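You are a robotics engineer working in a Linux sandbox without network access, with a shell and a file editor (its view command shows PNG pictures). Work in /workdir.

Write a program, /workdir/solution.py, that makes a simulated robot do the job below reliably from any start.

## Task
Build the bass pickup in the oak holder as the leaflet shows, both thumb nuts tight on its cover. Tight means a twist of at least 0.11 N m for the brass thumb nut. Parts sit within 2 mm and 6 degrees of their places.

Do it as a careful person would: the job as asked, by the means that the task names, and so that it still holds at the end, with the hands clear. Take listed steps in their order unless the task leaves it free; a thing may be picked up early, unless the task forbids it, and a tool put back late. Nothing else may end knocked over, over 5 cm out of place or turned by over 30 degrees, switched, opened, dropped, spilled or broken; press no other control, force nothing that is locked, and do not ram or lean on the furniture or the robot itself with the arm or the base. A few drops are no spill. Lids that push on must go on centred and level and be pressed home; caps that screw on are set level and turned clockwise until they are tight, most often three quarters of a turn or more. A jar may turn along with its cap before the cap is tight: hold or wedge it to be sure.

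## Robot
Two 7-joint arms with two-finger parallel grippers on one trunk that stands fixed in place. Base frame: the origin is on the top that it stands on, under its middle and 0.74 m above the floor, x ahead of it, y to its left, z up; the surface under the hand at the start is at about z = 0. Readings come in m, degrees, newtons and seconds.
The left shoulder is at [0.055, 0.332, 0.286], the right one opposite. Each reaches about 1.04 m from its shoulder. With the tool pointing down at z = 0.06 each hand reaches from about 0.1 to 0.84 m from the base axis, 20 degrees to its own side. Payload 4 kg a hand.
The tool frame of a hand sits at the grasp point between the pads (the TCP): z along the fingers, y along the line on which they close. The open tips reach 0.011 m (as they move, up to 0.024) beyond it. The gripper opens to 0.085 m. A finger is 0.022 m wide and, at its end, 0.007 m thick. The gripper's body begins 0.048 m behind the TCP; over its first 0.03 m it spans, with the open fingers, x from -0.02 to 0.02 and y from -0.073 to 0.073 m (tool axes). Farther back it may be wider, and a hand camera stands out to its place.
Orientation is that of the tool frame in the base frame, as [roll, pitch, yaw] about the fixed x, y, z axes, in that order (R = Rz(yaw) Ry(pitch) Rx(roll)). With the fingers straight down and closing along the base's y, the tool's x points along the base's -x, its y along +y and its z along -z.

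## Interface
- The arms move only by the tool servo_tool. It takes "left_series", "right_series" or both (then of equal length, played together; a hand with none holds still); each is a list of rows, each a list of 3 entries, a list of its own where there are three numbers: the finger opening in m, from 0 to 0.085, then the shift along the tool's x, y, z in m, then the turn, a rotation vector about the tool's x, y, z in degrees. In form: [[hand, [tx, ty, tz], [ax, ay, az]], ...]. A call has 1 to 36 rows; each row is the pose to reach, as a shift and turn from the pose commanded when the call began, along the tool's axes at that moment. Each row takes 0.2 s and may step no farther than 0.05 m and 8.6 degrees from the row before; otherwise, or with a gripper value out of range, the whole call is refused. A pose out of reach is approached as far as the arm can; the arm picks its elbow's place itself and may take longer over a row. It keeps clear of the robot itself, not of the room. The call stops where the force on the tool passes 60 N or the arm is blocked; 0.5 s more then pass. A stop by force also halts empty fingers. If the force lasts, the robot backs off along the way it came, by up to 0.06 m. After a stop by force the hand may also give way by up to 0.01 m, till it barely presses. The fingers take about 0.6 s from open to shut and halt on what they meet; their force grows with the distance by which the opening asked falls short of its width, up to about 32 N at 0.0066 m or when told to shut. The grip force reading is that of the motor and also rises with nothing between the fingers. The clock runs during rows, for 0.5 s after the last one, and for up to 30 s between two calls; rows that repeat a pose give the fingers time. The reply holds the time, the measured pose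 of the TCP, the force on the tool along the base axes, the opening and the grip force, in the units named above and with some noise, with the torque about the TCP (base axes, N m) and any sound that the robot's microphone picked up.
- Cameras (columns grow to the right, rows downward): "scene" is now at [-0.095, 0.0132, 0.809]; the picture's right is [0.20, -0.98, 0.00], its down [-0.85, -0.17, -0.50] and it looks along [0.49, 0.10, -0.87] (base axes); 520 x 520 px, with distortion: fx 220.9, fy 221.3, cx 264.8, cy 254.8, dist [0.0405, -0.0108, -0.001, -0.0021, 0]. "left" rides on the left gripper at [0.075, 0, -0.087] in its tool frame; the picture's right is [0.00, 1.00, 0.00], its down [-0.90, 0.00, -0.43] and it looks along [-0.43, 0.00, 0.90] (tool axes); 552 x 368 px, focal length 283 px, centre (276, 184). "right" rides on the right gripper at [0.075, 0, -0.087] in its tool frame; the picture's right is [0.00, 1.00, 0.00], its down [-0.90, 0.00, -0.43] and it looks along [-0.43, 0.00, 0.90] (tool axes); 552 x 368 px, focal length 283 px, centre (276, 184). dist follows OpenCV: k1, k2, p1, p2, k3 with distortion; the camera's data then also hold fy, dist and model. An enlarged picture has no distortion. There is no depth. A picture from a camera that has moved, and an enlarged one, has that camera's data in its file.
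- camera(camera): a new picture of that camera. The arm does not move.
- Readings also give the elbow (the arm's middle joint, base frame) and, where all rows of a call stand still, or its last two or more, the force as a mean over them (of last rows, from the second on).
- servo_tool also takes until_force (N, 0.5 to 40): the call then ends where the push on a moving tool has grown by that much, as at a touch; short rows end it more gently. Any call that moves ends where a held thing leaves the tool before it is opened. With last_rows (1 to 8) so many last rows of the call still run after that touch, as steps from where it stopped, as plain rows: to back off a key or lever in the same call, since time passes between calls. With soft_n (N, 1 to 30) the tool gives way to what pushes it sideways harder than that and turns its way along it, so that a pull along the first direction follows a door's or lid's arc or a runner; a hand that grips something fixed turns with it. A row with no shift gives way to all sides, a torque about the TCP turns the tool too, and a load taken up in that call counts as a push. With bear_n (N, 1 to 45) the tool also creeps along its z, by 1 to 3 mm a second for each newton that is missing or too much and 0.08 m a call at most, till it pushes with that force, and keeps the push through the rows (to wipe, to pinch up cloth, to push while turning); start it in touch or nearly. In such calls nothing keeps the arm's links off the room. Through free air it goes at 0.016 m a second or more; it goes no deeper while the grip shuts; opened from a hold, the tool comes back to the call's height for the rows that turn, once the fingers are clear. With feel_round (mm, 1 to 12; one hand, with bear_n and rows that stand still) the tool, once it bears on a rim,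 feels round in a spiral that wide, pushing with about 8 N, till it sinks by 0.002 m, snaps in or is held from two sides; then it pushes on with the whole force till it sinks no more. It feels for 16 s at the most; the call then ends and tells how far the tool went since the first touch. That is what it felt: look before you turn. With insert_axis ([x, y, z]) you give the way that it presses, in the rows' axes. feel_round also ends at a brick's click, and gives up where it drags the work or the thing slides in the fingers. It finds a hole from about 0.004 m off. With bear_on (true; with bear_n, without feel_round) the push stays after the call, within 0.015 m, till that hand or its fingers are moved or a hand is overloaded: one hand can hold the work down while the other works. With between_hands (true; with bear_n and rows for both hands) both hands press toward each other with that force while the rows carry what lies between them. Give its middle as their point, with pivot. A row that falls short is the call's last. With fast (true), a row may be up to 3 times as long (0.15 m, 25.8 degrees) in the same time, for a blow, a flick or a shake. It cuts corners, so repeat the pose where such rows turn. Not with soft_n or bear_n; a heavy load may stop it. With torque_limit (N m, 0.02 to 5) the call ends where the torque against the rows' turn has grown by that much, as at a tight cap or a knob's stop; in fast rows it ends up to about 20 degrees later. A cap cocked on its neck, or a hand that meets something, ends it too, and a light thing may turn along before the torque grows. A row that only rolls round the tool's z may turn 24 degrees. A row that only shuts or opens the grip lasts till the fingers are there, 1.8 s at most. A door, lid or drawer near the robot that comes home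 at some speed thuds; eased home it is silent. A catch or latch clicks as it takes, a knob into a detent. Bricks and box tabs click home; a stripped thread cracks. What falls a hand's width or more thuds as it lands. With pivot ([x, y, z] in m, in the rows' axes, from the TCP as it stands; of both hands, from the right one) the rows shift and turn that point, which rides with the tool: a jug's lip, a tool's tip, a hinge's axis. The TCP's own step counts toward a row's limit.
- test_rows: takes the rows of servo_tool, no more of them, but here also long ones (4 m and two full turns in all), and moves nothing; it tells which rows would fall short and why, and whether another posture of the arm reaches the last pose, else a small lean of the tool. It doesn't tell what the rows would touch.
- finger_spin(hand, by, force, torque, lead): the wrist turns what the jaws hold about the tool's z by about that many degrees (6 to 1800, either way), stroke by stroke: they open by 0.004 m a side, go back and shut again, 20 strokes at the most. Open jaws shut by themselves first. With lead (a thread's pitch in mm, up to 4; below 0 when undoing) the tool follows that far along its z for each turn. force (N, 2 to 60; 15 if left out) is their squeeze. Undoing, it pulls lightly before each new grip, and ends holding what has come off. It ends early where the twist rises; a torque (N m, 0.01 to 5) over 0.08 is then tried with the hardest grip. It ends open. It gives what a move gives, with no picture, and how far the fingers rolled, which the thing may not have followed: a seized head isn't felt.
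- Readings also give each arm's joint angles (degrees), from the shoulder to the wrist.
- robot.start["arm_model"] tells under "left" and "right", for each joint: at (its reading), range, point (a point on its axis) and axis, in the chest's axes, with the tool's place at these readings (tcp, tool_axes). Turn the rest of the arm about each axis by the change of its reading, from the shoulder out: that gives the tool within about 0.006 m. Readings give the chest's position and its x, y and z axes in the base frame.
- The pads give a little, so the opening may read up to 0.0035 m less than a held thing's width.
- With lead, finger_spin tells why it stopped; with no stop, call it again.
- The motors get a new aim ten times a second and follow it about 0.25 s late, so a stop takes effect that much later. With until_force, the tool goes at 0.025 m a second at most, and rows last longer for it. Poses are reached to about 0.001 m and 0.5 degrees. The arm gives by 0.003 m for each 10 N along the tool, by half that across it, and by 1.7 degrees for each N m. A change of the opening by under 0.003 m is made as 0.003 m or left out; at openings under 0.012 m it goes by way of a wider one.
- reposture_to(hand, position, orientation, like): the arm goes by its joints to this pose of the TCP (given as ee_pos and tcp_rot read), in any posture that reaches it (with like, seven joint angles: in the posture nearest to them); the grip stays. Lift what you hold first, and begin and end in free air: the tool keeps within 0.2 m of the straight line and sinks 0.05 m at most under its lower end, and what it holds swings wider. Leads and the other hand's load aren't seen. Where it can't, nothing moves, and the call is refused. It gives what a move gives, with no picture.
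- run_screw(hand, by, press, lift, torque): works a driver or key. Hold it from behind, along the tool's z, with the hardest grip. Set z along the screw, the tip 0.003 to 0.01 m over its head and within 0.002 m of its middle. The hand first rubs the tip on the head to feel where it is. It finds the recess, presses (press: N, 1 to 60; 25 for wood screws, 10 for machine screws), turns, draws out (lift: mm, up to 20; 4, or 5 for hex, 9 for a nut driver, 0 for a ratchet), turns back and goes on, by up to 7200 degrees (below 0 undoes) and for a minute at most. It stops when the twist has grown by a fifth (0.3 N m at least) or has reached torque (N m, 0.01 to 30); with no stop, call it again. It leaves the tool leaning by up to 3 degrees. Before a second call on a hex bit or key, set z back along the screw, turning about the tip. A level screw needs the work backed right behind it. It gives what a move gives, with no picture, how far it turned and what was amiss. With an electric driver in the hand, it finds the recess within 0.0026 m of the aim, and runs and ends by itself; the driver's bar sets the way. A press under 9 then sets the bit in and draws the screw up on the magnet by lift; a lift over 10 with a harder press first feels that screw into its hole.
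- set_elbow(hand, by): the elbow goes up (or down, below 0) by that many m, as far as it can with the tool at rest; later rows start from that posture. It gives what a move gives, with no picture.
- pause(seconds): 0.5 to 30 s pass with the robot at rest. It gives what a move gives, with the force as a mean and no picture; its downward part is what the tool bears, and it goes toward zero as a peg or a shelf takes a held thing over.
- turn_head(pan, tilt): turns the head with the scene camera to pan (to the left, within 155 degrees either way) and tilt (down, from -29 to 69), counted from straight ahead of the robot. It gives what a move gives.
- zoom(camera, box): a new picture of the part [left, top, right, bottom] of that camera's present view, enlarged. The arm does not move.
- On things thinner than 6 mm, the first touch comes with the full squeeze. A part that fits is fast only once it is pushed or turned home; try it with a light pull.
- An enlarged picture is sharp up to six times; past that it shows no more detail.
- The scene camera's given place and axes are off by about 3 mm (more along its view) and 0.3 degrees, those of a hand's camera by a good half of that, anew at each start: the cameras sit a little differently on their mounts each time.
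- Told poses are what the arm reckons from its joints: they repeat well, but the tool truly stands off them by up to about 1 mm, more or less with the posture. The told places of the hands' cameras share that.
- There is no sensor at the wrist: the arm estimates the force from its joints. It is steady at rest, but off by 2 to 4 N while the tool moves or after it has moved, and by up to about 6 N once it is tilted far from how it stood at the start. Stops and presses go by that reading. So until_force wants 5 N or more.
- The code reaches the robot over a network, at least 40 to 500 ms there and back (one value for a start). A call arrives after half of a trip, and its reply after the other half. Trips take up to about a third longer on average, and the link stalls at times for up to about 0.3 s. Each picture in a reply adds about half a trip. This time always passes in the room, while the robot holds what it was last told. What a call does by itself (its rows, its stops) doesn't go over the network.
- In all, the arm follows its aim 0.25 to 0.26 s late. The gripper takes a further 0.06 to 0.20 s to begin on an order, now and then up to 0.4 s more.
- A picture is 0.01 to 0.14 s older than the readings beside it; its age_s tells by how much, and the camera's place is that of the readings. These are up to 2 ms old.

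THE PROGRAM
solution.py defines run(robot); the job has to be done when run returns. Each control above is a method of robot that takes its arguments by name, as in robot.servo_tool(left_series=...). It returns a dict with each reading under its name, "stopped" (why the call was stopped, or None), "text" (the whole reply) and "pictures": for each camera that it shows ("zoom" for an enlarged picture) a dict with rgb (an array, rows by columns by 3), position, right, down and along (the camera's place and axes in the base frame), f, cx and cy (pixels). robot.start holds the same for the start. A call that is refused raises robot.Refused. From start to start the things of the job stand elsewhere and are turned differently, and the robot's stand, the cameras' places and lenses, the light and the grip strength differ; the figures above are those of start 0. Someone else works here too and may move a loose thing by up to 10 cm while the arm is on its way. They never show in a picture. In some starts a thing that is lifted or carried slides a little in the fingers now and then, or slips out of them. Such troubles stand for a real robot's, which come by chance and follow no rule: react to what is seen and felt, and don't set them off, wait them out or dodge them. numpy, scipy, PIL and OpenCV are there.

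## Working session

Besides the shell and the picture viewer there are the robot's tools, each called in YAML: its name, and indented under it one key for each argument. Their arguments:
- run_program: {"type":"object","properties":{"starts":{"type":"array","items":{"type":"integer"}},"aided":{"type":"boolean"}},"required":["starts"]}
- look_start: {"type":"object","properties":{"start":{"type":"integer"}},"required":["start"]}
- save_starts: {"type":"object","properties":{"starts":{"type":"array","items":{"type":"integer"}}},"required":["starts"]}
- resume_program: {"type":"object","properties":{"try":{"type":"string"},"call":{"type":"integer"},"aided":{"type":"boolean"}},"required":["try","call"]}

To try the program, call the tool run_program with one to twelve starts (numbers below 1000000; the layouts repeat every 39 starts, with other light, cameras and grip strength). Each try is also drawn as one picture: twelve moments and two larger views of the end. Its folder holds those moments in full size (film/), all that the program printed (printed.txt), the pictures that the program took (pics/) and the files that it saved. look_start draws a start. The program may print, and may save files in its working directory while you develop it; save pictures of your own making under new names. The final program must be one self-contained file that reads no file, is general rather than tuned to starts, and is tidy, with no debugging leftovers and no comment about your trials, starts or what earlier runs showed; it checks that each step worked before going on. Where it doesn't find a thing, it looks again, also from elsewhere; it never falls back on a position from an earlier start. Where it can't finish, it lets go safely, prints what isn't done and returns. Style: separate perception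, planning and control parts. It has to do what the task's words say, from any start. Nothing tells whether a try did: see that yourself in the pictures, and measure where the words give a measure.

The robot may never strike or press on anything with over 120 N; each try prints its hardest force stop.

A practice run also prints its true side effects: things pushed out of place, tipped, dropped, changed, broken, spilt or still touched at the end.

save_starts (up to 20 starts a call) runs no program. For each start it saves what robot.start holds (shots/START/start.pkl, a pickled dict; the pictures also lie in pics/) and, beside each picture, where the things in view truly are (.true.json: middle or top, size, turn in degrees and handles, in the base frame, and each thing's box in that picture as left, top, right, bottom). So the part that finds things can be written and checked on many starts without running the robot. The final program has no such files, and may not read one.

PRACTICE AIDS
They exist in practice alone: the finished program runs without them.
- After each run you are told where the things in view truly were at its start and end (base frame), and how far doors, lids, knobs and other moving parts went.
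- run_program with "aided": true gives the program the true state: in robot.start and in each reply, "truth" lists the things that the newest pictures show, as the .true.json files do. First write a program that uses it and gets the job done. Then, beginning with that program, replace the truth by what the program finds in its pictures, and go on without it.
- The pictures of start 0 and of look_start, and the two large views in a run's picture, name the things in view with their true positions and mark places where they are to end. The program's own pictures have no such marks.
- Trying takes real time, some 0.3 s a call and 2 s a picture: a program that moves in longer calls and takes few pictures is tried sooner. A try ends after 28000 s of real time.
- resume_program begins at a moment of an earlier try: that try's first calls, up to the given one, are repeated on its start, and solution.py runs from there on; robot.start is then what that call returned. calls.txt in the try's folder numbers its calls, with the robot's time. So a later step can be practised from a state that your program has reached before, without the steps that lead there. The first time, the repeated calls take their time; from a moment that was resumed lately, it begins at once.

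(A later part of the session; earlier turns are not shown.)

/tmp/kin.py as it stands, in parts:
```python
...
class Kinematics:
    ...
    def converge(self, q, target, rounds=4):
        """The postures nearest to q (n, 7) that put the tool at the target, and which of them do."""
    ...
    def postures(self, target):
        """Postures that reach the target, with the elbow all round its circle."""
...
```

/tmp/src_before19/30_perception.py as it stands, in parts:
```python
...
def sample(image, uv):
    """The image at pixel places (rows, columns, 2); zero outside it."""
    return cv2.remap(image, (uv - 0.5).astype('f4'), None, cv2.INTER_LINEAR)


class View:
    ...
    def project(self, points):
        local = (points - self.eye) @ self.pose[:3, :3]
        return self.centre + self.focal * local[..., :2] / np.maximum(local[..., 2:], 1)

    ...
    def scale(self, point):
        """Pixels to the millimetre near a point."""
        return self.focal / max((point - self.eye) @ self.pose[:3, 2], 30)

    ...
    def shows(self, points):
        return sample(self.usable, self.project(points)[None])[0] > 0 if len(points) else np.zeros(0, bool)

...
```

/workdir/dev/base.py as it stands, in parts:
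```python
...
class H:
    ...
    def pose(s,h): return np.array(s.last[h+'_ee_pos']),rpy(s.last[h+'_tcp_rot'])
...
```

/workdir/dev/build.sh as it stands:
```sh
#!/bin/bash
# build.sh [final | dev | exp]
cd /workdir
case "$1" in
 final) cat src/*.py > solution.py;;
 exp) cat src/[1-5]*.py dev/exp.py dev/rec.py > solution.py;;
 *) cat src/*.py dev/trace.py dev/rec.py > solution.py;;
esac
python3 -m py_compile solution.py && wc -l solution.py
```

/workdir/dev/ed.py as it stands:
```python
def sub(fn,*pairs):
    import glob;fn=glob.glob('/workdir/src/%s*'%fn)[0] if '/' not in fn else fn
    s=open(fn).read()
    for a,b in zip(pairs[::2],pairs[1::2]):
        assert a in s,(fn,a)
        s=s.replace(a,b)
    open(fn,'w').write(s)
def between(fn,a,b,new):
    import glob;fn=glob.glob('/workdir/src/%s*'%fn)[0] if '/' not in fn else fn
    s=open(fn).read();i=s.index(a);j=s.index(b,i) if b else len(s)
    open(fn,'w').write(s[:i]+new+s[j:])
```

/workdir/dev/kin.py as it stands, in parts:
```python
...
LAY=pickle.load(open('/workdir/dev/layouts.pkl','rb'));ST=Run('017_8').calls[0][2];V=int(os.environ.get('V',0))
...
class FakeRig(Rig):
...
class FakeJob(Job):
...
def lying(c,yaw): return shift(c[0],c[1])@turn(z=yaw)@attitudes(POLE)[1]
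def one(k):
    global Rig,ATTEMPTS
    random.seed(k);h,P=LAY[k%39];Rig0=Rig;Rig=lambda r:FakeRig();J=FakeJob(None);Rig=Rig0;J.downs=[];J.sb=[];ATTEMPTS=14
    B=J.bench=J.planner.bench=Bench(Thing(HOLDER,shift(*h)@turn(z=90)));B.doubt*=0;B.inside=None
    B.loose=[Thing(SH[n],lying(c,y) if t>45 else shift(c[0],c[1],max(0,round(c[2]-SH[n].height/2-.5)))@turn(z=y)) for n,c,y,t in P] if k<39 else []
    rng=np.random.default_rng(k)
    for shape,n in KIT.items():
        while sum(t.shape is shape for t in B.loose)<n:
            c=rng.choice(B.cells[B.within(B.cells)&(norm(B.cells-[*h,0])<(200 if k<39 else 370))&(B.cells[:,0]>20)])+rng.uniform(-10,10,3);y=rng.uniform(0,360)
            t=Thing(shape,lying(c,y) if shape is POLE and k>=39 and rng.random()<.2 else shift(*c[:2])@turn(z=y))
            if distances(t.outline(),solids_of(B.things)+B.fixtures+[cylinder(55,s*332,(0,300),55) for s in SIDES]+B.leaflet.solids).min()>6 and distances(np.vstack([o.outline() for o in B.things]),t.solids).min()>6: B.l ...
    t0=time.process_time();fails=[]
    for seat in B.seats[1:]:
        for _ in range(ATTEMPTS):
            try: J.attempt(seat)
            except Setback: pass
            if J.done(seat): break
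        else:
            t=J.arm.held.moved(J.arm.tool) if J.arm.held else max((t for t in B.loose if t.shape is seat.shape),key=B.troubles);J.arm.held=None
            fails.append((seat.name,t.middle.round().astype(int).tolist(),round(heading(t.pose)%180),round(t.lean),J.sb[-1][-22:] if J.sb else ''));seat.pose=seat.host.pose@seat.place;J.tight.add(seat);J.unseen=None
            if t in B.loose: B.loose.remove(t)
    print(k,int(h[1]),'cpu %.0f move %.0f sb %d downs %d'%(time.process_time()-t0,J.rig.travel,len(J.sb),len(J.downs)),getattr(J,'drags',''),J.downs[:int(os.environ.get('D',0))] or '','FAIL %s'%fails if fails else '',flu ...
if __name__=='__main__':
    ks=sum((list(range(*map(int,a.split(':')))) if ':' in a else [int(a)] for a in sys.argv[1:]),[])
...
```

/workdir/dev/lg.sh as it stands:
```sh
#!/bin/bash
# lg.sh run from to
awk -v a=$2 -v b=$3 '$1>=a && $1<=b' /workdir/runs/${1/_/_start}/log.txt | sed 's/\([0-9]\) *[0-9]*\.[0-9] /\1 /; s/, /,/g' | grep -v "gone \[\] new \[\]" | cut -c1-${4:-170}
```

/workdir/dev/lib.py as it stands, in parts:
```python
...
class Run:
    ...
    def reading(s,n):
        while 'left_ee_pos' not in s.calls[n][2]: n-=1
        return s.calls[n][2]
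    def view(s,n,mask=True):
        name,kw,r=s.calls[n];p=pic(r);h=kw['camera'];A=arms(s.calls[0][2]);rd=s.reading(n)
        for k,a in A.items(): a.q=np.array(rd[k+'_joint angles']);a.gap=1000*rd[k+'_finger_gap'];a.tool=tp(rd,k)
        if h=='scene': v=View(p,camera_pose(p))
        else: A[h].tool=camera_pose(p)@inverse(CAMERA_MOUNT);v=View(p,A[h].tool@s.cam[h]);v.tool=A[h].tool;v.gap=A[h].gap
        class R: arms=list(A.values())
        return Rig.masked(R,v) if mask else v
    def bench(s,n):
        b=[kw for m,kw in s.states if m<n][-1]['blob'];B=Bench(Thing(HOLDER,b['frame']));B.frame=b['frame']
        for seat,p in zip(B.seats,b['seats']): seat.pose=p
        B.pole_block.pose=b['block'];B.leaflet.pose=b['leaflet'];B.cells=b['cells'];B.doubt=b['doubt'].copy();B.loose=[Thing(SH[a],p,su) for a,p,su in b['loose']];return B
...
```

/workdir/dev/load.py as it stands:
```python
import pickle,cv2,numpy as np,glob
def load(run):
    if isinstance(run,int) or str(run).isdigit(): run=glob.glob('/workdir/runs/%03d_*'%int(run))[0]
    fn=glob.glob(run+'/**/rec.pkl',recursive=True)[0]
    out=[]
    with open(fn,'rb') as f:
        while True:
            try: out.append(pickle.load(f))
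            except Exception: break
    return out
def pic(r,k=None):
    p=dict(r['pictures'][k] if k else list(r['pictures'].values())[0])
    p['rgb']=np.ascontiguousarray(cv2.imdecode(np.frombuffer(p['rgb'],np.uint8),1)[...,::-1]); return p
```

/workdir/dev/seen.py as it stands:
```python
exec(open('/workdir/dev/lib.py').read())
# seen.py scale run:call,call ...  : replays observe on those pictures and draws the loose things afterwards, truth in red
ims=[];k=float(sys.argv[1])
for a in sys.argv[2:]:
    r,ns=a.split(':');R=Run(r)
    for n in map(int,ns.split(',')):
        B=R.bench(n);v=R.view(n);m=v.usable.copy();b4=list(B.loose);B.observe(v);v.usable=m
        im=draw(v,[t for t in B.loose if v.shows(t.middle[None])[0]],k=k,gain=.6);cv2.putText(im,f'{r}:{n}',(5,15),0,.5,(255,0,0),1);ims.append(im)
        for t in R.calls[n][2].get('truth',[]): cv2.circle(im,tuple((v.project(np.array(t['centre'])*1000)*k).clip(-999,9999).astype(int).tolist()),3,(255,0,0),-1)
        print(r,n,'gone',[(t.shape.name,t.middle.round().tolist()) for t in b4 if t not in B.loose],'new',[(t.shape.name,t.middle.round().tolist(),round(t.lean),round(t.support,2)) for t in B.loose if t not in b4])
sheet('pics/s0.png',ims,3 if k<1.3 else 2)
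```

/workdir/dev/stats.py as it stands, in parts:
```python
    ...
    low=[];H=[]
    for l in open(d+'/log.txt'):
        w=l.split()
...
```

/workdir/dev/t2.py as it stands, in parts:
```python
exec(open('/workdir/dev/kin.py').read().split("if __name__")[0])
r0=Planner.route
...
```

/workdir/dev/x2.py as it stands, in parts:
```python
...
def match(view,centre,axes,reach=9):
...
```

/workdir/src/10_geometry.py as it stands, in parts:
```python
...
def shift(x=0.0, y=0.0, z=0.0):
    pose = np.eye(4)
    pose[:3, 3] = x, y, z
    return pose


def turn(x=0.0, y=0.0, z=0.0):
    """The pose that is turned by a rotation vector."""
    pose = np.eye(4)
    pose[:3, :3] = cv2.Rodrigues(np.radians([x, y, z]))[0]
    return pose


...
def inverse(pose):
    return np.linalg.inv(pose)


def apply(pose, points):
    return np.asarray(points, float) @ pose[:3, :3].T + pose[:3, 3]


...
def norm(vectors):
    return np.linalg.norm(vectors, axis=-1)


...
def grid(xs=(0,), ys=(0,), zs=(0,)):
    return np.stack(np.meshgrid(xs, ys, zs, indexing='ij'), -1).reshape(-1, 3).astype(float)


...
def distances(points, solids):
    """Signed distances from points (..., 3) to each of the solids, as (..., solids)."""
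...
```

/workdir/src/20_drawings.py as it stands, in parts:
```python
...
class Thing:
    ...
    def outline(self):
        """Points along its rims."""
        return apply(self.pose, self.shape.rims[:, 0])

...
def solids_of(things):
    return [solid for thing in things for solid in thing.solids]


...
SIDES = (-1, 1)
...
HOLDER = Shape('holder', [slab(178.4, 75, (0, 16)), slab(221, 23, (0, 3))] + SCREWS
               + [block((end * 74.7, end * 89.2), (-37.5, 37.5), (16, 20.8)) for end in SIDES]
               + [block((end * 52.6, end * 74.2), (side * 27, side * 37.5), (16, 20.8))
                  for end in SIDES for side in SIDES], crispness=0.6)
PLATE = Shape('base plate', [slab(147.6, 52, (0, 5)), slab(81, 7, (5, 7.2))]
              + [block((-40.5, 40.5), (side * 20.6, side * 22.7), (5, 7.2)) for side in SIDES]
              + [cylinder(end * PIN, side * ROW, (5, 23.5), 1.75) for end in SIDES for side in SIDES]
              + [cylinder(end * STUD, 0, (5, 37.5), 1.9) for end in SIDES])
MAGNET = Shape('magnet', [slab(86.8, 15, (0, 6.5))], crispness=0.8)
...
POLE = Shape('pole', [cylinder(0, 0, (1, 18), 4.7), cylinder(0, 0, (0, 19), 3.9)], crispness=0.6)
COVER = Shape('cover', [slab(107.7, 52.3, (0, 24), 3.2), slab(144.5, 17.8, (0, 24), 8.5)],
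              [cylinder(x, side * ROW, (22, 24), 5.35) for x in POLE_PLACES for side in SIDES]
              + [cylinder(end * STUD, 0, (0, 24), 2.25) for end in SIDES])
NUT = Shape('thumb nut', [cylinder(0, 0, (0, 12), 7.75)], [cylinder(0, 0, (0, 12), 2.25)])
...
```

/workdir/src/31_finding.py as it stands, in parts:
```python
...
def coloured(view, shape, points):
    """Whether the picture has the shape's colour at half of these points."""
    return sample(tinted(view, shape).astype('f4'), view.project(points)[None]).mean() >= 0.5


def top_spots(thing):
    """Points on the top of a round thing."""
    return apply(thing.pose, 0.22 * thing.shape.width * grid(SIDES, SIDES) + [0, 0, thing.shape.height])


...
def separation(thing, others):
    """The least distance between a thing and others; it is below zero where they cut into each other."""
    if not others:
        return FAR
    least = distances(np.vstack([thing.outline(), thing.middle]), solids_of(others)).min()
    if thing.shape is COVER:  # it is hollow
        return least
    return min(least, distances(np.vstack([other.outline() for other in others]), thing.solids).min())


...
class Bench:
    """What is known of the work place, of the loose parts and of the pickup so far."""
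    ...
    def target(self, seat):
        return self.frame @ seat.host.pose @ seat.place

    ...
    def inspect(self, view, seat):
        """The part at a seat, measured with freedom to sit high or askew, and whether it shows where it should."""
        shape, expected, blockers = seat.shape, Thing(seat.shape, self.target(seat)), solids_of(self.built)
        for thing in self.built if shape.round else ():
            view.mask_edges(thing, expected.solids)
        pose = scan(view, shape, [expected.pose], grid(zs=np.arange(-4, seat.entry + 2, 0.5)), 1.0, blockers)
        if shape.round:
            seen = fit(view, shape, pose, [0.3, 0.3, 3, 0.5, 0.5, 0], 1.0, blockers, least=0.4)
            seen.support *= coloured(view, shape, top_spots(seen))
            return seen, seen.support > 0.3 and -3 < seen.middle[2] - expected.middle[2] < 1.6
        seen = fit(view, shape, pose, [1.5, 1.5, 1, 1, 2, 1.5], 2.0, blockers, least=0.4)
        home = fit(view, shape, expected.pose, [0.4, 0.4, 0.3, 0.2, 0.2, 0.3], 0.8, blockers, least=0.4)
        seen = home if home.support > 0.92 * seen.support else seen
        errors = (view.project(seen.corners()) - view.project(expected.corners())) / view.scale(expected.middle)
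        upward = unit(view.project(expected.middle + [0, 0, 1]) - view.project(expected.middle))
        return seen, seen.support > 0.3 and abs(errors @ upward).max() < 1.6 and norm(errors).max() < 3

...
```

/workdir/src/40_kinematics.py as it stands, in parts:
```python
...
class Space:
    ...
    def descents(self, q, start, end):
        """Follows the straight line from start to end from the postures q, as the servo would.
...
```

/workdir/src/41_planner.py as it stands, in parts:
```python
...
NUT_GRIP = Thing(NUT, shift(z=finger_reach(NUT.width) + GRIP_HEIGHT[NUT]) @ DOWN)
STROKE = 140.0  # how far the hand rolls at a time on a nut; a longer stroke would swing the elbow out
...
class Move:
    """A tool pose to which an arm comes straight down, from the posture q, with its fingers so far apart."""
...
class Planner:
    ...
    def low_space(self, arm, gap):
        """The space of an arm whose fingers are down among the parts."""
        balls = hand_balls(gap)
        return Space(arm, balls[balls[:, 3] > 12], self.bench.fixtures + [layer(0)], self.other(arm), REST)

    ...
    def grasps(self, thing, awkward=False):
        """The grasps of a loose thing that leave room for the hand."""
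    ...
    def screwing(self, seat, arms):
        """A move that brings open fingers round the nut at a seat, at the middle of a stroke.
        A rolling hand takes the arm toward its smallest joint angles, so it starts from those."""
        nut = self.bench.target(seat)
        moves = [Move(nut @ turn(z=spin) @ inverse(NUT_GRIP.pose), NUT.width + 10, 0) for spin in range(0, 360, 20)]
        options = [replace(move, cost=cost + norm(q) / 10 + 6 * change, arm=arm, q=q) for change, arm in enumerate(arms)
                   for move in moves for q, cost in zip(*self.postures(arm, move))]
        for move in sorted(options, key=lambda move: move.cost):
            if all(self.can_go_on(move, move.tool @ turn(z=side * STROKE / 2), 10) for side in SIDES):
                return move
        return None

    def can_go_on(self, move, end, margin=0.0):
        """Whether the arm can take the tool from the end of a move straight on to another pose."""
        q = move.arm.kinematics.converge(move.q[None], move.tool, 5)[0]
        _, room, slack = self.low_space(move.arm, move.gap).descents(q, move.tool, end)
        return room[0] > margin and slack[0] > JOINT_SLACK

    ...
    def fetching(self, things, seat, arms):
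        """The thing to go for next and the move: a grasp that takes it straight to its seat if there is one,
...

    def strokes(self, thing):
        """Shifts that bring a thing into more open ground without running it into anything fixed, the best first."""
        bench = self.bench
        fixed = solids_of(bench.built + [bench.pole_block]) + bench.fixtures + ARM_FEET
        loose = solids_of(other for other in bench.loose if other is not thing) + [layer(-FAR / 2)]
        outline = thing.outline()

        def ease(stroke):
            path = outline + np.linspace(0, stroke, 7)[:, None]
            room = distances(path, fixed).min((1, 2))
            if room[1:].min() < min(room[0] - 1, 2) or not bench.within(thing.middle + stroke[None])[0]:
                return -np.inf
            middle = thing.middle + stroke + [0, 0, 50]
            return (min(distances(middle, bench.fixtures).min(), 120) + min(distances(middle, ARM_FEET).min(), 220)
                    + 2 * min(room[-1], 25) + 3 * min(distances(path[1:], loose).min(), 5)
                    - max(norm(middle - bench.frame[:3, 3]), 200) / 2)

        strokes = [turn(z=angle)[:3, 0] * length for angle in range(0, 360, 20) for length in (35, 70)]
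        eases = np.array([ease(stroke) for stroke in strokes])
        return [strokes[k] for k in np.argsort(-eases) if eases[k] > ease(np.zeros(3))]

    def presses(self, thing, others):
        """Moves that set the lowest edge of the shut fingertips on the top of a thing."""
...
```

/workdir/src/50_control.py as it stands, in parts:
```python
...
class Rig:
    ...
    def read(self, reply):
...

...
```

```bash
cd /workdir; export OMP_NUM_THREADS=1 OPENBLAS_NUM_THREADS=1; dev/lg.sh 018_19 0 2000 220 | grep -E "26[0-9]\.[0-9],23[0-9]|SETBACK|survey" | head -14 | cut -c1-260; cat runs/018_start19/printed.txt | tail -4 | cut -c1-300; python3 - <<'E'
exec(open('/workdir/dev/kin.py').read().split("if __name__")[0])
print(LAY[20][0])
h=LAY[20][0];Rig0=Rig;Rig=lambda r:FakeRig();J=FakeJob(None);Rig=Rig0
B=J.bench=J.planner.bench=Bench(Thing(HOLDER,shift(*h)@turn(z=90)));P=J.planner
for s in B.seats[1:-1]: s.pose=s.host.pose@s.place
seat=B.seats[-1];nut=B.target(seat);print(nut[:3,3])
for arm in J.arms:
  for spin in range(0,360,40):
    move=Move(nut @ turn(z=spin) @ inverse(NUT_GRIP.pose), NUT.width + 10, 0)
    q,c=P.postures(arm,move)
    if len(q):
        i=norm(q).argmin();m=replace(move,arm=arm,q=q[i]);q0=arm.kinematics.converge(m.q[None],m.tool,5)[0]
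        print(arm.name,spin,len(q),q[i].round(),[np.round(P.low_space(arm,m.gap).descents(q0,m.tool,m.tool@turn(z=a))[1:]).ravel().tolist() for a in (-70,-45,45,70)])
E
```

```text
  25 survey [284.7,127.6,0.8,0.0,-0.0,89.9] leaflet 0.87 block 0.47 {'base plate': 1,'cover': 1,'coil': 2,'magnet': 2,'thumb nut': 2,'pole': 8}
Giving up: no pole is to be found.
Not done: near pole 5, cover, right thumb nut, left thumb nut.
setbacks:  (0)
real time 870 cpu 132
[284 227]
[284. 291.  45.]
right 0 11 [ 66.  60. -11.  49.  10.  72.  15.] [[7.0, 33.0], [7.0, 33.0], [7.0, 33.0], [7.0, 33.0]]
right 40 11 [ 66.  60. -11.  49.  10.  72.  55.] [[7.0, 33.0], [7.0, 33.0], [7.0, 33.0], [7.0, 33.0]]
right 80 11 [ 62.  61. -23.  48.  21.  74.  90.] [[7.0, 20.0], [7.0, 32.0], [7.0, 33.0], [7.0, 33.0]]
right 120 11 [ 62.  61. -23.  48.  21.  74. 130.] [[7.0, -20.0], [7.0, 4.0], [7.0, 33.0], [7.0, 33.0]]
right 160 8 [ 59.  63. -34.  48.  31.  76. 166.] [[7.0, -56.0], [7.0, -32.0], [7.0, 10.0], [7.0, 10.0]]
right 200 11 [  74.   59.   11.   49.  -10.   72. -135.] [[7.0, 33.0], [7.0, 33.0], [7.0, -1.0], [7.0, -24.0]]
right 240 11 [ 74.  59.  11.  49. -10.  73. -95.] [[7.0, 33.0], [7.0, 33.0], [7.0, 34.0], [7.0, 16.0]]
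right 280 11 [ 70.  59.  -0.  49.  -0.  72. -60.] [[7.0, 33.0], [7.0, 33.0], [7.0, 33.0], [7.0, 33.0]]
right 320 11 [ 70.  59.   0.  49.  -0.  72. -20.] [[7.0, 33.0], [7.0, 33.0], [7.0, 33.0], [7.0, 33.0]]
```

```bash
cd /workdir; export OMP_NUM_THREADS=1 OPENBLAS_NUM_THREADS=1
python3 - <<'E'
exec(open('/workdir/dev/ed.py').read())
sub('41','''        for move in sorted(options, key=lambda move: move.cost):
            if all(self.can_go_on(move, move.tool @ turn(z=side * STROKE / 2), 10) for side in SIDES):
''','''        for margin, move in itertools.product((10, 0), sorted(options, key=lambda move: move.cost)):
            if all(self.can_go_on(move, move.tool @ turn(z=side * STROKE / 2), margin) for side in SIDES):
''')
E
python3 - <<'E'
exec(open('/workdir/dev/lib.py').read())
R=Run('018_19');c=np.array([265,234,6.]);o=[]
for n,(nm,kw,r) in R.calls.items():
    if nm=='zoom' and n>13 and kw['camera']!='scene':
        p=r['pictures']['zoom'];e=np.array(p['position'])*1000
        if R.reading(n)[kw['camera']+'_finger_gap']<.08: continue
        if any(norm(np.array(t['centre'])*1000-c)<8 for t in r.get('truth',[])):
            v=R.view(n)
            if v.shows(c[None])[0]: o.append((n,round(v.scale(c),1)))
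print(o);print([t for t in R.calls[o[0][0]][2]['truth'] if norm(np.array(t['centre'])*1000-c)<8])
E
```

```text
[(25, np.float64(1.7)), (46, np.float64(1.8)), (186, np.float64(2.9)), (203, np.float64(3.0)), (283, np.float64(3.0)), (346, np.float64(1.7))]
[{'name': 'steel pole', 'centre': [0.265, 0.234, 0.006], 'size': [0.01, 0.01, 0.019], 'yaw': 87.0, 'tilt': 102, 'foot_top_z': [-0.002, 0.015]}]
```

```bash
cd /workdir; export OMP_NUM_THREADS=1 OPENBLAS_NUM_THREADS=1; python3 dev/seen.py 1 018_19:25,46,186,203,283,346 | cut -c1-250; cat dev/why.py
```

```text
exec(open('/workdir/dev/lib.py').read())
# why.py shape run:n ...  prints the explanations tried for a shape and draws the best ones
np.set_printoptions(precision=1)
shape=SH[sys.argv[1]];ims=[];_credit=credit
for a in sys.argv[2:]:
    rn,n=a.split(':');n=int(n);R=Run(rn);v=R.view(n);B=R.bench(max(n,R.states[0][0]+1));L=[]
    def credit(view,thing,solids):
        c=_credit(view,thing,solids)
        if thing.shape is shape and thing not in [x[0] for x in L]: L.append((thing,c,distances(thing.outline(),solids_of(solids)+[layer(0)]).min()))
        return c
    if v.shows(Thing(HOLDER,B.frame).corners()).mean()>.2 and R.calls[n][1]['camera']!='scene': B.register(v)
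    B.loose=[t for t in B.loose if t.shape is not shape];t0=time.time();B.observe(v)
    L.sort(key=lambda x:-x[1]);print(a,len(L),'%.1fs'%(time.time()-t0),[(t.middle.round().tolist(),round(t.lean),round(t.support,2),round(c,2),round(float(g),1)) for t,c,g in L[:3]])
    ims.append(draw(v,[t for t,c,g in L[:2]],gain=.6))
sheet('pics/s0.png',ims,3)Traceback (most recent call last):
  File "/workdir/dev/seen.py", line 7, in <module>
    B=R.bench(n);v=R.view(n);m=v.usable.copy();b4=list(B.loose);B.observe(v);v.usable=m
  File "<string>", line 45, in bench
IndexError: list index out of range
```

View /workdir/pics/s0.png

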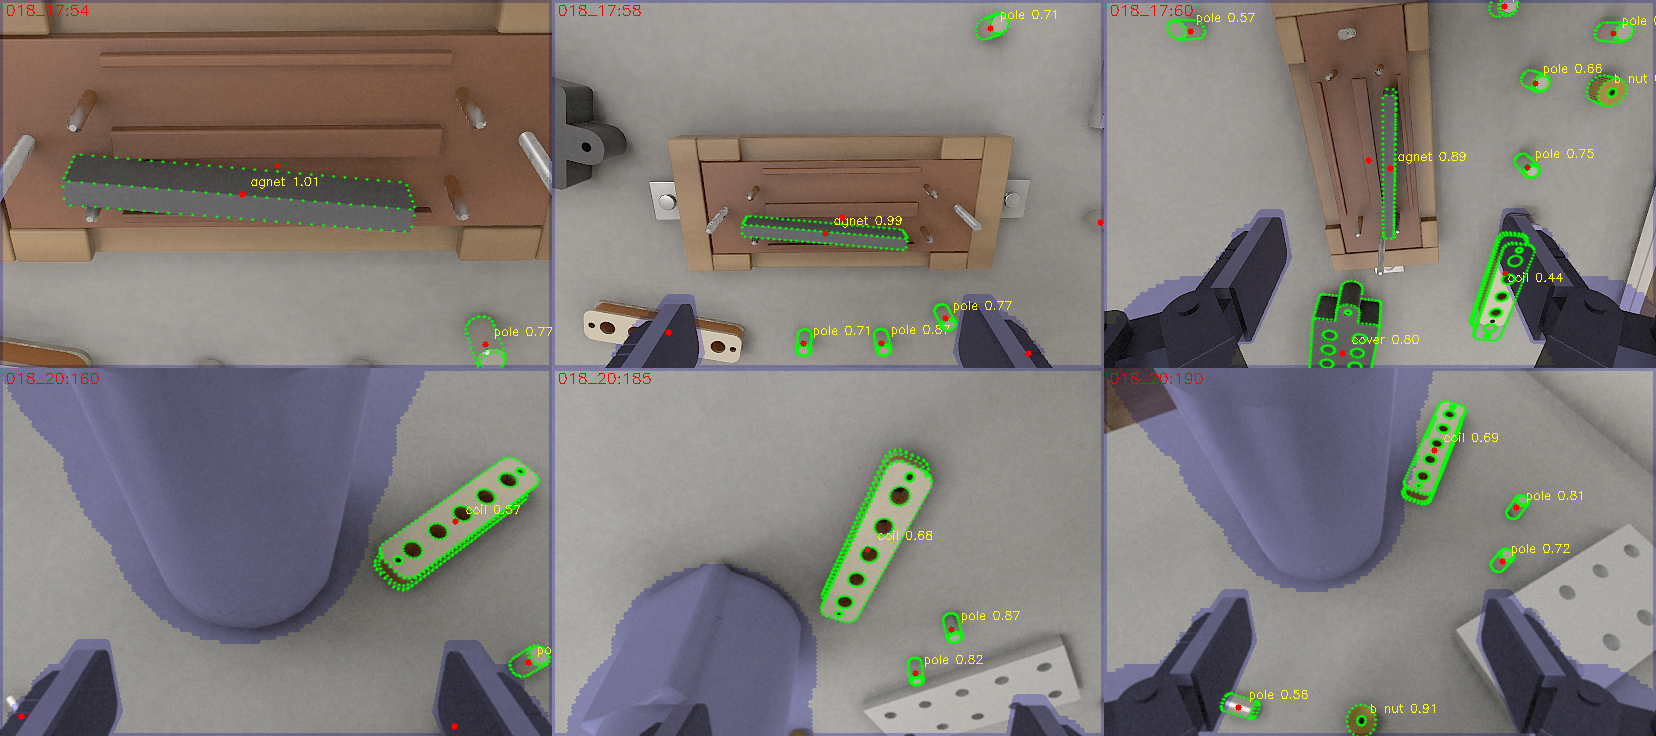

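```bash
cd /workdir; export OMP_NUM_THREADS=1 OPENBLAS_NUM_THREADS=1; sed -i 's/B=R.bench(n);v=R.view(n);m=/B=R.bench(max(n,R.states[0][0]+1));v=R.view(n);m=/' dev/seen.py; rm pics/s0.png; python3 dev/seen.py 1 018_19:25,46,186,203,283,346 | cut -c1-250
```

```text
018_19 25 gone [] new [('pole', [264.0, 236.0, 5.0], 90, np.float32(0.69)), ('pole', [265.0, 235.0, 9.0], 90, np.float32(0.68)), ('pole', [197.0, 279.0, 21.0], 35, np.float64(0.56)), ('pole', [188.0, 23.0, 9.0], 0, np.float64(0.42))]
018_19 46 gone [] new [('base plate', [283.0, 127.0, 36.0], 2, np.float64(0.48)), ('pole', [262.0, 236.0, 5.0], 90, np.float32(0.8)), ('pole', [264.0, 234.0, 9.0], 90, np.float32(0.77))]
018_19 186 gone [] new [('pole', [262.0, 240.0, 5.0], 90, np.float32(0.86)), ('pole', [295.0, 143.0, 40.0], 0, np.float64(0.7))]
018_19 203 gone [] new [('pole', [262.0, 239.0, 5.0], 90, np.float32(0.85))]
018_19 283 gone [] new []
018_19 346 gone [] new [('pole', [264.0, 237.0, 5.0], 90, np.float32(0.72))]
```

View /workdir/pics/s0.png

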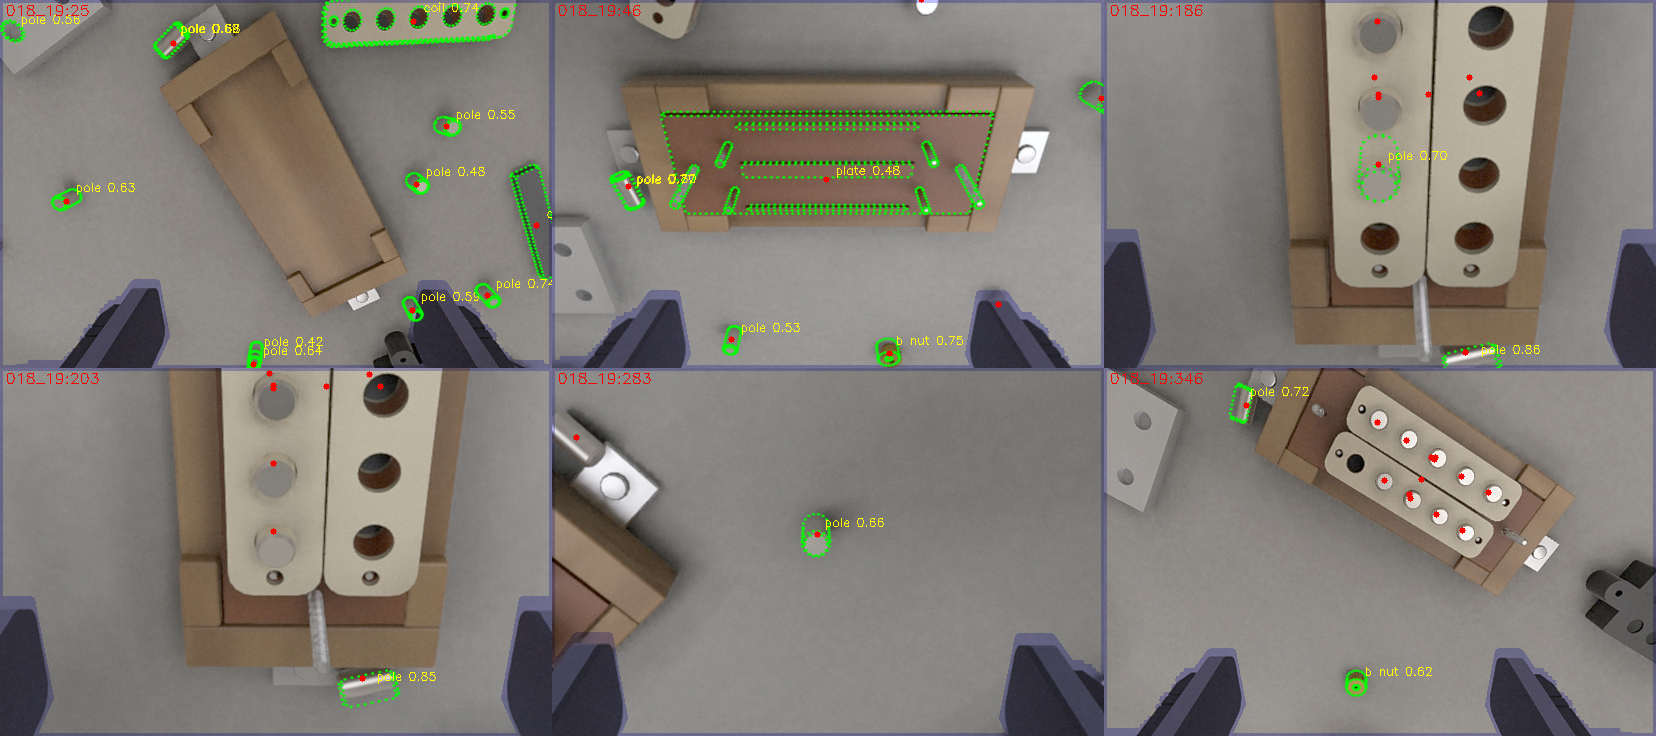

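```bash
cd /workdir; export OMP_NUM_THREADS=1 OPENBLAS_NUM_THREADS=1
python3 - <<'E'
exec(open('/workdir/dev/ed.py').read())
sub('31','''    least = distances(np.vstack([thing.outline(), thing.middle]), solids_of(others)).min()
    if thing.shape is COVER:  # it is hollow
''','''    shape, solids = thing.shape, solids_of(others)
    core = min(shape.width, shape.height) / 2 if shape.round else 0
    least = min(distances(thing.outline(), solids).min(), distances(thing.middle, solids).min() - core)
    if shape is COVER:  # it is hollow
''')
E
python3 - <<'E'
exec(open('/workdir/dev/kin.py').read().split("if __name__")[0])
h=LAY[19][0];Rig0=Rig;Rig=lambda r:FakeRig();J=FakeJob(None);Rig=Rig0
B=J.bench=J.planner.bench=Bench(Thing(HOLDER,shift(*h)@turn(z=90)));P=J.planner
for s in B.seats[1:15-1]: s.pose=s.host.pose@s.place
for t in (Thing(POLE,lying((265,234),87+90)),Thing(POLE,lying((264,236),87+90)),Thing(POLE,lying((265,234),87))):
    B.loose=[t];print(t.pose[:3,2].round(2),len(P.grasps(t)),len(P.grasps(t,True)),[np.round(s).tolist() for s in P.strokes(t)][:3],len(P.presses(t,solids_of(B.built+[B.pole_block])+B.fixtures)))
    r=P.fetching([t],B.seats[14],J.arms)[1];print(r and (r.arm.name,r.tool.round(1),r.stroke,r.cost,r.gap))
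E
```

```text
[-1.   0.1  0. ] 0 0 [[66.0, 24.0, 0.0], [54.0, 45.0, 0.0], [70.0, 0.0, 0.0]] 235
('right', array([[  0.3,   1. ,   0. , 265. ],
       [  1. ,  -0.3,  -0. , 234. ],
       [  0. ,   0. ,  -1. ,  33.5],
       [  0. ,   0. ,   0. ,   1. ]]), array([65.8, 23.9,  0. ]), np.float64(1.137952269910024), 0)
[-1.   0.1  0. ] 0 0 [[66.0, 24.0, 0.0], [54.0, 45.0, 0.0], [70.0, 0.0, 0.0]] 242
('right', array([[  0.3,   1. ,   0. , 264. ],
       [  1. ,  -0.3,  -0. , 236. ],
       [  0. ,   0. ,  -1. ,  33.5],
       [  0. ,   0. ,   0. ,   1. ]]), array([65.8, 23.9,  0. ]), np.float64(1.1413604179782244), 0)
[0.1 1.  0. ] 4 0 [] 235
None
```

```bash
cd /workdir; export OMP_NUM_THREADS=1 OPENBLAS_NUM_THREADS=1
python3 - <<'E'
exec(open('/workdir/dev/ed.py').read())
sub('41','''room[1:].min() < min(room[0] - 1, 2) or''','''room[1:].min() < np.clip(room[0] - 1, -0.3, 2) or''',
'''                    + 2 * min(room[-1], 25) + 3 * min(distances(path[1:], loose).min(), 5)
                    - max(norm(middle - bench.frame[:3, 3]), 200) / 2)
''','''                    + 4 * min(room[-1], 20) + 3 * min(distances(path[1:], loose).min(), 5)
                    - max(norm(middle - bench.frame[:3, 3]), 200) / 2 - rolls * abs(np.cross(stroke, thing.pose[:3, 2])[2]))
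''','''        outline = thing.outline()

        def ease''','''        outline, rolls = thing.outline(), thing.shape.round and thing.lean > 45

        def ease''')
sub('/workdir/dev/kin.py','lying(c,y) if t>45','lying(c,y+90) if t>45',"key=B.troubles);J.arm","key=B.troubles,default=Thing(NUT,np.eye(4)));J.arm")
E
(V=1 python3 dev/kin.py 20 2>&1 | cut -c1-150 | grep -E "drag|!!|cpu") & (V=1 python3 dev/kin.py 19 2>&1 | tail -8 | cut -c1-200); wait
dev/lg.sh 018_17 40 62 200 | grep -E "attempt|SETB|insert|inspect"; python3 dev/resume.py 018_17 60 "near magnet" 12
```

```text
  down [204.   7.   5.]
pick pole [204.   7.   5.] right tilt 38 c1.5
  down [204.   7.  10.]
pick pole [204.   7.  10.] right tilt 0 c1.0
pick cover [289. -93.  12.] right tilt 0 c1.7
pick thumb nut [332.  -2.   6.] right tilt 0 c0.6
pick thumb nut [313. 282.   6.] right tilt 0 c0.8
19 127 cpu 19 move 134 sb 0 downs 2 [('pole', [265.0, 234.0])]  
drag coil [ 47. 442.   7.] [66. 24.  0.] left tilt 48 c9.6
20 227 cpu 46 move 153 sb 0 downs 1 [('coil', [47.0, 442.0])]  
  42 attempt == base plate open
  44 inspect True [0.8,0.2,-0.3,0.1,-0.1,0.1] s0.50
  44 attempt == base plate done
  51 !! SETBACK far magnet the right arm was stopped on its way
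  51 !! SETBACK far magnet the magnet has slipped out of the fingers
  54 inspect False [0.4,0.5,17.0,-0.1,-0.1,-0.0] s0.43
  56 inspect False [0.2,-0.3,0.1,0.0,0.0,0.1] s0.17
  58 attempt == far magnet open
  60 !! SETBACK far magnet the magnet has gone from its place
2241 solution.py
state at 60 far magnet
```

```bash
cd /workdir; python3 dev/resume.py 018_17 58 "near magnet" 12
```

```text
2241 solution.py
state at 58 far magnet
```

resume_program:
  try: "018_start17"
  call: 58
  aided: true

```text
start 17: the program ran to its end; ended at 295 s after 69 calls; force stops 0; side effects: none; picture: runs/020_start17/film.png
truly, at the start (base frame, m): pickup base plate middle [0.135, 0.008, 0.019], turned -79.0 degrees; bar magnet middle [0.246, 0.029, 0.003], turned -49.0 degrees; wound coil middle [0.143, 0.2, 0.007], turned 168.0 degrees; bar magnet middle [0.472, -0.21, 0.003], turned -140.0 degrees; wound coil middle [0.424, -0.039, 0.007], turned 77.0 degrees; steel pole middle [0.427, 0.281, 0.01], turned 121.0 degrees; steel pole middle [0.346, 0.232, 0.01], turned 144.0 degrees; steel pole middle [0.432, 0.106, 0.01], turned 71.0 degrees; steel pole middle [0.412, 0.147, 0.01], turned 66.0 degrees; steel pole middle [0.441, 0.208, 0.01], turned -128.0 degrees; steel pole middle [0.471, 0.128, 0.01], turned -167.0 degrees; steel pole middle [0.385, 0.32, 0.01], turned -95.0 degrees; steel pole middle [0.432, 0.053, 0.01], turned -57.0 degrees; pickup cover middle [0.283, -0.115, 0.012], turned -105.0 degrees; brass thumb nut middle [0.364, 0.28, 0.006], turned 45.0 degrees; brass thumb nut middle [0.475, 0.096, 0.006], turned -160.0 degrees
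truly, at the end (base frame, m): pickup base plate middle [0.334, 0.078, 0.035], turned -90.0 degrees; bar magnet middle [0.347, 0.078, 0.024], turned -90.0 degrees; wound coil middle [0.143, 0.2, 0.007], turned 168.0 degrees; bar magnet middle [0.322, 0.078, 0.024], turned -90.0 degrees; wound coil middle [0.424, -0.039, 0.007], turned 77.0 degrees; steel pole middle [0.427, 0.281, 0.01], turned 121.0 degrees; steel pole middle [0.346, 0.232, 0.01], turned 144.0 degrees; steel pole middle [0.432, 0.106, 0.01], turned 71.0 degrees; steel pole middle [0.412, 0.147, 0.01], turned 66.0 degrees; steel pole middle [0.441, 0.208, 0.01], turned -128.0 degrees; steel pole middle [0.471, 0.128, 0.01], turned -167.0 degrees; steel pole middle [0.385, 0.32, 0.01], turned -95.0 degrees; steel pole middle [0.432, 0.053, 0.01], turned -57.0 degrees; pickup cover middle [0.283, -0.115, 0.012], turned -105.0 degrees; brass thumb nut middle [0.364, 0.28, 0.006], turned 45.0 degrees; brass thumb nut middle [0.475, 0.096, 0.006], turned -160.0 degrees
undone ['far coil', 'near coil', 'far pole 1'] ['2 the magnet has gone from its place', '42 the right arm was stopped on its way', '42 the magnet has slipped out of the fingers']
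real time 69 cpu 21
```

```bash
cd /workdir; dev/lg.sh 020_17 0 200 200 | grep -vE "register|held|remeasure" | head -60
```

```text
   0 fetching [magnet@[347.5,69.6,41.0] h83 up0.94 s0.61,Move(right [347.5,69.6,65.0] tilt0 yaw84 gap31 c1.0)]
   2 observe gone ['magnet@[347.5,69.6,41.0] h83 up0.94 s0.61'] new ['coil@[419.2,-56.1,7.0] h77 up1.00 s0.45','magnet@[343.9,66.6,29.7] h84 up0.00 s0.88']
   2 !! SETBACK far magnet the magnet has gone from its place
   2 fetching [magnet@[343.9,66.6,29.7] h84 up0.00 s0.88,Move(right [343.9,66.6,49.4] tilt0 yaw84 gap22 c5.1)]
   4 fetching [magnet@[344.2,69.8,31.3] h84 up-0.03 s0.98,Move(right [344.2,69.8,51.0] tilt0 yaw84 gap22 c2.8)]
   6 lower -0.4 err [-0.2 -0.1] z 50.6
   8 bring [far magnet] -> None
   8 setting_down Move(right [193.1,77.6,27.2] tilt-0 yaw120 gap18 c0.8)
  10 lower 3.7 err [-0.  -0.2] z 28.9
  13 topple [magnet@[193.6,77.8,9.2] h120 up0.00 s1.00] -> None
  13 attempt == far magnet open
  17 look_at [[193.6,77.8,9.2],210] -> view
  17 observe gone [] new ['magnet@[185.8,72.8,3.2] h121 up1.00 s0.63']
  17 attempt == far magnet open
  17 fetching [magnet@[185.8,72.8,3.2] h121 up1.00 s0.63,Move(right [185.8,72.8,27.3] tilt0 yaw121 gap31 c0.6)]
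  19 fetching [magnet@[185.7,73.1,3.3] h120 up1.00 s0.90,Move(right [185.7,73.1,27.3] tilt0 yaw120 gap31 c0.5)]
  21 lower -0.1 err [-0.1  0.1] z 27.2
  25 bring [far magnet] -> Move(right [344.9,79.4,49.5] tilt-0 yaw90 gap19 c0.1)
  27 lower 0.1 err [ 0.3 -0.1] z 73.6
  30 lower 0.9 err [0.1 0. ] z 48.8
  30 insert far magnet True
  31 attempt == far magnet open
  35 inspect True [0.6,0.1,0.8,0.4,0.1,-0.5] s0.79
  35 attempt == far magnet done
  35 fetching [magnet@[473.0,-206.1,3.2] h40 up1.00 s0.87,Move(right [473.0,-206.1,27.3] tilt0 yaw40 gap31 c2.7)]
  37 fetching [magnet@[472.0,-209.5,3.3] h40 up1.00 s0.97,Move(right [472.0,-209.5,27.4] tilt0 yaw40 gap31 c1.3)]
  39 lower -0.2 err [-0.2  0.3] z 27.2
  42 !! SETBACK near magnet the right arm was stopped on its way
  42 !! SETBACK near magnet the magnet has slipped out of the fingers
  45 inspect False [0.5,0.7,-3.9,0.3,0.6,-0.4] s0.45
  47 inspect False [-1.3,0.5,-4.3,0.1,0.7,-0.4] s0.60
  49 look_at [[343.3,55.4,20.0],210] -> view
  49 observe gone ['coil@[419.2,-56.1,7.0] h77 up1.00 s0.45'] new ['magnet@[258.7,57.4,3.2] h124 up1.00 s0.84']
  49 attempt == near magnet open
  49 fetching [None,None]
  49 fetching [magnet@[258.7,57.4,3.2] h124 up1.00 s0.84,Move(right [258.7,57.4,27.3] tilt0 yaw124 gap31 c0.8)]
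  51 observe gone ['magnet@[326.5,76.5,20.1] h90 up1.00 s0.39'] new []
  51 fetching [magnet@[258.8,58.3,3.3] h124 up1.00 s0.95,Move(right [258.8,58.3,27.3] tilt0 yaw124 gap31 c0.3)]
  53 lower -0.5 err [-0.2 -0.1] z 26.8
  57 bring [near magnet] -> Move(right [322.2,79.1,47.8] tilt-0 yaw90 gap19 c0.0)
  59 lower -0.3 err [-0.1  0.1] z 71.5
  62 lower 1.2 err [-0.2  0.3] z 48.6
  62 insert near magnet True
  63 attempt == near magnet open
  67 inspect True [0.6,0.1,0.0,0.0,-0.1,-0.2] s0.79
  67 attempt == near magnet done
```

```bash
cd /workdir; export OMP_NUM_THREADS=1 OPENBLAS_NUM_THREADS=1; cat dev/lib.py | head -70; python3 - <<'E'
exec(open('/workdir/dev/lib.py').read())
import glob,re
for d in sorted(glob.glob('runs/018_start*'))+['runs/020_start17']:
    R=Run(d);o=[]
    for l in open(d+'/log.txt'):
        m=re.match(r'\s*(\d+)\s+\S+ inspect (\w+)',l)
        if not m: continue
        n=int(m[1]);st=[kw for k,kw in R.states if k<n][-1]
        if 'magnet' not in st['seat']: continue
        v=R.view(n);B=R.bench(n);seat=[s for s in B.seats if s.name==st['seat']][0];t=Thing(MAGNET,B.target(seat))
        sp=apply(t.pose,grid((-20,20),(-3,3),[6.5]));ti=sample(v.tints,v.project(sp)[None])[0].mean(0)
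        o.append('%s%d%d %s'%(m[2][0],coloured(v,MAGNET,sp),coloured(v,PLATE,sp),ti.round(2).tolist()))
    print(d[-7:],re.sub(r'(\.\d\d)\d+',r'\1',' '.join(o)))
E
```

```text
import glob as _g,sys,pickle,time
sys.path.insert(0,'/workdir/dev')
from load import *
for _f in sorted(_g.glob('/workdir/src/*.py')): exec(compile(open(_f).read(),_f,'exec'))
np.set_printoptions(precision=1,suppress=True,linewidth=170)
def arms(st):
    chest=shift(*np.multiply(st['chest position'],1000)); chest[:3,:3]=np.array(st['chest axes']).T
    return {h:Arm(h,st['arm_model'][h],chest) for h in('left','right')}
def tp(r,h):
    T=shift(*np.multiply(r[h+'_ee_pos'],1000));T[:3,:3]=Rotation.from_euler('xyz',r[h+'_tcp_rot'],degrees=True).as_matrix();return T
def draw(view,things,blockers=(),gain=.75,k=1,mask=True):
    im=np.clip((view.rgb/255.)**gain*255,0,255).astype('u1').copy()
    if mask: im[view.usable==0]=(im[view.usable==0]*[.75,.75,1]).astype('u1')
    im=cv2.resize(im,None,fx=k,fy=k,interpolation=cv2.INTER_CUBIC)
    for t in things:
        e=view.edges(t.shape,t.pose,blockers)
        for u in view.project(apply(t.pose,e[:,0]))*k:
            if abs(u).max()<5000: cv2.circle(im,tuple(((u-.5)*16).astype(int).tolist()),12,(0,255,0),-1,cv2.LINE_AA,4)
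        u=view.project(t.middle)*k
        if abs(u).max()<5000: cv2.putText(im,'%s %.2f'%(t.shape.name[-5:],t.support),(int(u[0])+8,int(u[1])-8),0,.4,(255,255,0),1)
    return im
def sheet(fn,ims,cols):
    ims=list(ims);h=max(i.shape[0] for i in ims);w=max(i.shape[1] for i in ims)
    ims=[np.pad(i,((0,h-i.shape[0]),(0,w-i.shape[1]),(0,0))) for i in ims]
    while len(ims)%cols: ims.append(ims[0]*0)
    cv2.imwrite(fn,np.vstack([np.hstack(ims[i:i+cols]) for i in range(0,len(ims),cols)])[...,::-1])
def tw(P): return np.r_[P[:3,3],rotation_vector(P)]
SH={s.name:s for s in list(KIT)+[HOLDER,POLE_BLOCK]}
class Run:
    def __init__(s,name):
        s.L=load(name if '/' in name else 'runs/'+name.replace('_','_start'));s.calls={n:(name,kw,r) for n,name,kw,r,t in s.L if not name.startswith('note')}
        s.states=[(n,kw) for n,name,kw,r,t in s.L if name=='note:state'];s.fits=[(n,kw) for n,name,kw,r,t in s.L if name=='note:fit']
        s.cam={h:a[0] for h,a in s.states[0][1]['blob']['arms'].items()} if s.states else {'left':CAMERA_MOUNT,'right':CAMERA_MOUNT}
    def reading(s,n):
        while 'left_ee_pos' not in s.calls[n][2]: n-=1
        return s.calls[n][2]
    def view(s,n,mask=True):
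        name,kw,r=s.calls[n];p=pic(r);h=kw['camera'];A=arms(s.calls[0][2]);rd=s.reading(n)
        for k,a in A.items(): a.q=np.array(rd[k+'_joint angles']);a.gap=1000*rd[k+'_finger_gap'];a.tool=tp(rd,k)
        if h=='scene': v=View(p,camera_pose(p))
        else: A[h].tool=camera_pose(p)@inverse(CAMERA_MOUNT);v=View(p,A[h].tool@s.cam[h]);v.tool=A[h].tool;v.gap=A[h].gap
        class R: arms=list(A.values())
        return Rig.masked(R,v) if mask else v
    def bench(s,n):
        b=[kw for m,kw in s.states if m<n][-1]['blob'];B=Bench(Thing(HOLDER,b['frame']));B.frame=b['frame']
        for seat,p in zip(B.seats,b['seats']): seat.pose=p
        B.pole_block.pose=b['block'];B.leaflet.pose=b['leaflet'];B.cells=b['cells'];B.doubt=b['doubt'].copy();B.loose=[Thing(SH[a],p,su) for a,p,su in b['loose']];return B
    def truth(s,n,name=''):
        return [(t['name'],np.round(np.array(t['centre'])*1000,1).tolist(),t.get('turn'),t.get('tilt')) for t in s.calls[n][2].get('truth',[]) if name in t['name']]
def crop(im,uv,k=2,w=276,h=184):
    x,y=int(np.clip(uv[0]-w/2,0,im.shape[1]-w)),int(np.clip(uv[1]-h/2,0,im.shape[0]-h));return im[y:y+h,x:x+w]
_start0 T10 [-0.56, -0.09, -0.01] T10 [-0.31, -0.09, -0.01]
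start10 T10 [-0.49, -0.07, -0.01] T10 [-0.27, -0.09, -0.01]
start12 
start17 F10 [-0.92, -0.01, 0.01] F10 [-0.92, 0.07, 0.05] F10 [-0.88, -0.05, -0.00] F10 [-0.88, 0.01, 0.02] F10 [-0.89, -0.07, -0.00] F10 [-0.83, -0.01, 0.0] F10 [-0.88, -0.05, -0.01] F10 [-0.86, -0.02, 0.01] F00 [-0.86, 0.00, 0.01] F10 [-0.83, -0.03, 0.0] F10 [-0.93, -0.05, -0.01] F10 [-0.88, 0.01, 0.02] F10 [-0.89, -0.05, -0.00] F10 [-0.82, -0.03, 0.0]
start18 T10 [-0.25, -0.07, -0.01] T10 [-0.54, -0.07, -0.01]
start19 T10 [-0.27, -0.10, -0.02] T10 [-0.51, -0.10, -0.02]
_start2 T10 [-0.43, -0.09, -0.02] T10 [-0.5, -0.07, -0.01]
start20 T10 [-0.31, -0.07, -0.01] T10 [-0.30, -0.09, -0.01]
start24 T10 [-0.62, -0.09, -0.01] T10 [-0.28, -0.09, -0.01]
start29 T10 [-0.38, -0.10, -0.01] T10 [-0.25, -0.09, -0.01]
start32 T10 [-0.20, -0.09, -0.02] T10 [-0.28, -0.10, -0.02]
_start6 T10 [-0.20, -0.09, -0.02] T10 [-0.52, -0.07, -0.02]
start17 T10 [-0.55, -0.09, -0.02] F01 [-0.43, 0.68, 0.43] F01 [-0.66, 0.72, 0.43] T10 [-0.31, -0.09, -0.02]
```

```bash
cd /workdir; export OMP_NUM_THREADS=1 OPENBLAS_NUM_THREADS=1
python3 - <<'E'
exec(open('/workdir/dev/ed.py').read())
sub('31','''        seen = home if home.support > 0.92 * seen.support else seen
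''','''        seen = home if home.support > 0.92 * seen.support else seen
        seen.support *= shape is PLATE or not coloured(view, PLATE, top_spots(seen))
''','"""Points on the top of a round thing."""\n    return apply(thing.pose, 0.22 * thing.shape.width * grid(SIDES, SIDES) + [0, 0, thing.shape.height])',
'"""Points on the top of a thing."""\n    shape = thing.shape\n    return apply(thing.pose, grid(SIDES, SIDES, [1]) * [0.22 * shape.length, 0.22 * shape.width, shape.height])')
E
time timeout 570 python3 dev/evalfind.py 6 018_0 018_2 018_6 018_10 018_18 018_19 018_20 018_24 018_29 018_32 2>&1 | tail
```

```text
views 115 cpu 2.54 max 7.65
base plate | scene 0/0 s0.00/0.00 fp0(0.00) | far 0/0 s0.00/0.00 fp0(0.00) | near 0/0 s0.00/0.00 fp0(0.00)
magnet     | scene 0/0 s0.00/0.00 fp1(0.57) | far 2/2 s0.83/0.87 fp0(0.00) | near 4/4 s0.69/0.75 fp0(0.00)
coil       | scene 5/5 s0.62/0.73 fp0(0.00) | far 8/8 s0.67/0.69 fp0(0.00) | near 0/0 s0.00/0.00 fp0(0.00)
pole       | scene 65/67 s0.69/0.80 fp33(1.20) | far 31/32 s0.57/0.73 fp1(0.61) | near 30/32 s0.65/0.79 fp2(0.59)
cover      | scene 0/0 s0.00/0.00 fp0(0.00) | far 1/1 s0.85/0.85 fp0(0.00) | near 0/0 s0.00/0.00 fp0(0.00)
thumb nut  | scene 5/6 s0.58/0.64 fp5(0.78) | far 3/4 s0.58/0.64 fp8(0.77) | near 3/3 s0.64/0.66 fp3(0.70)
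real	2m42.048s
user	4m55.257s
sys	0m2.675s
```

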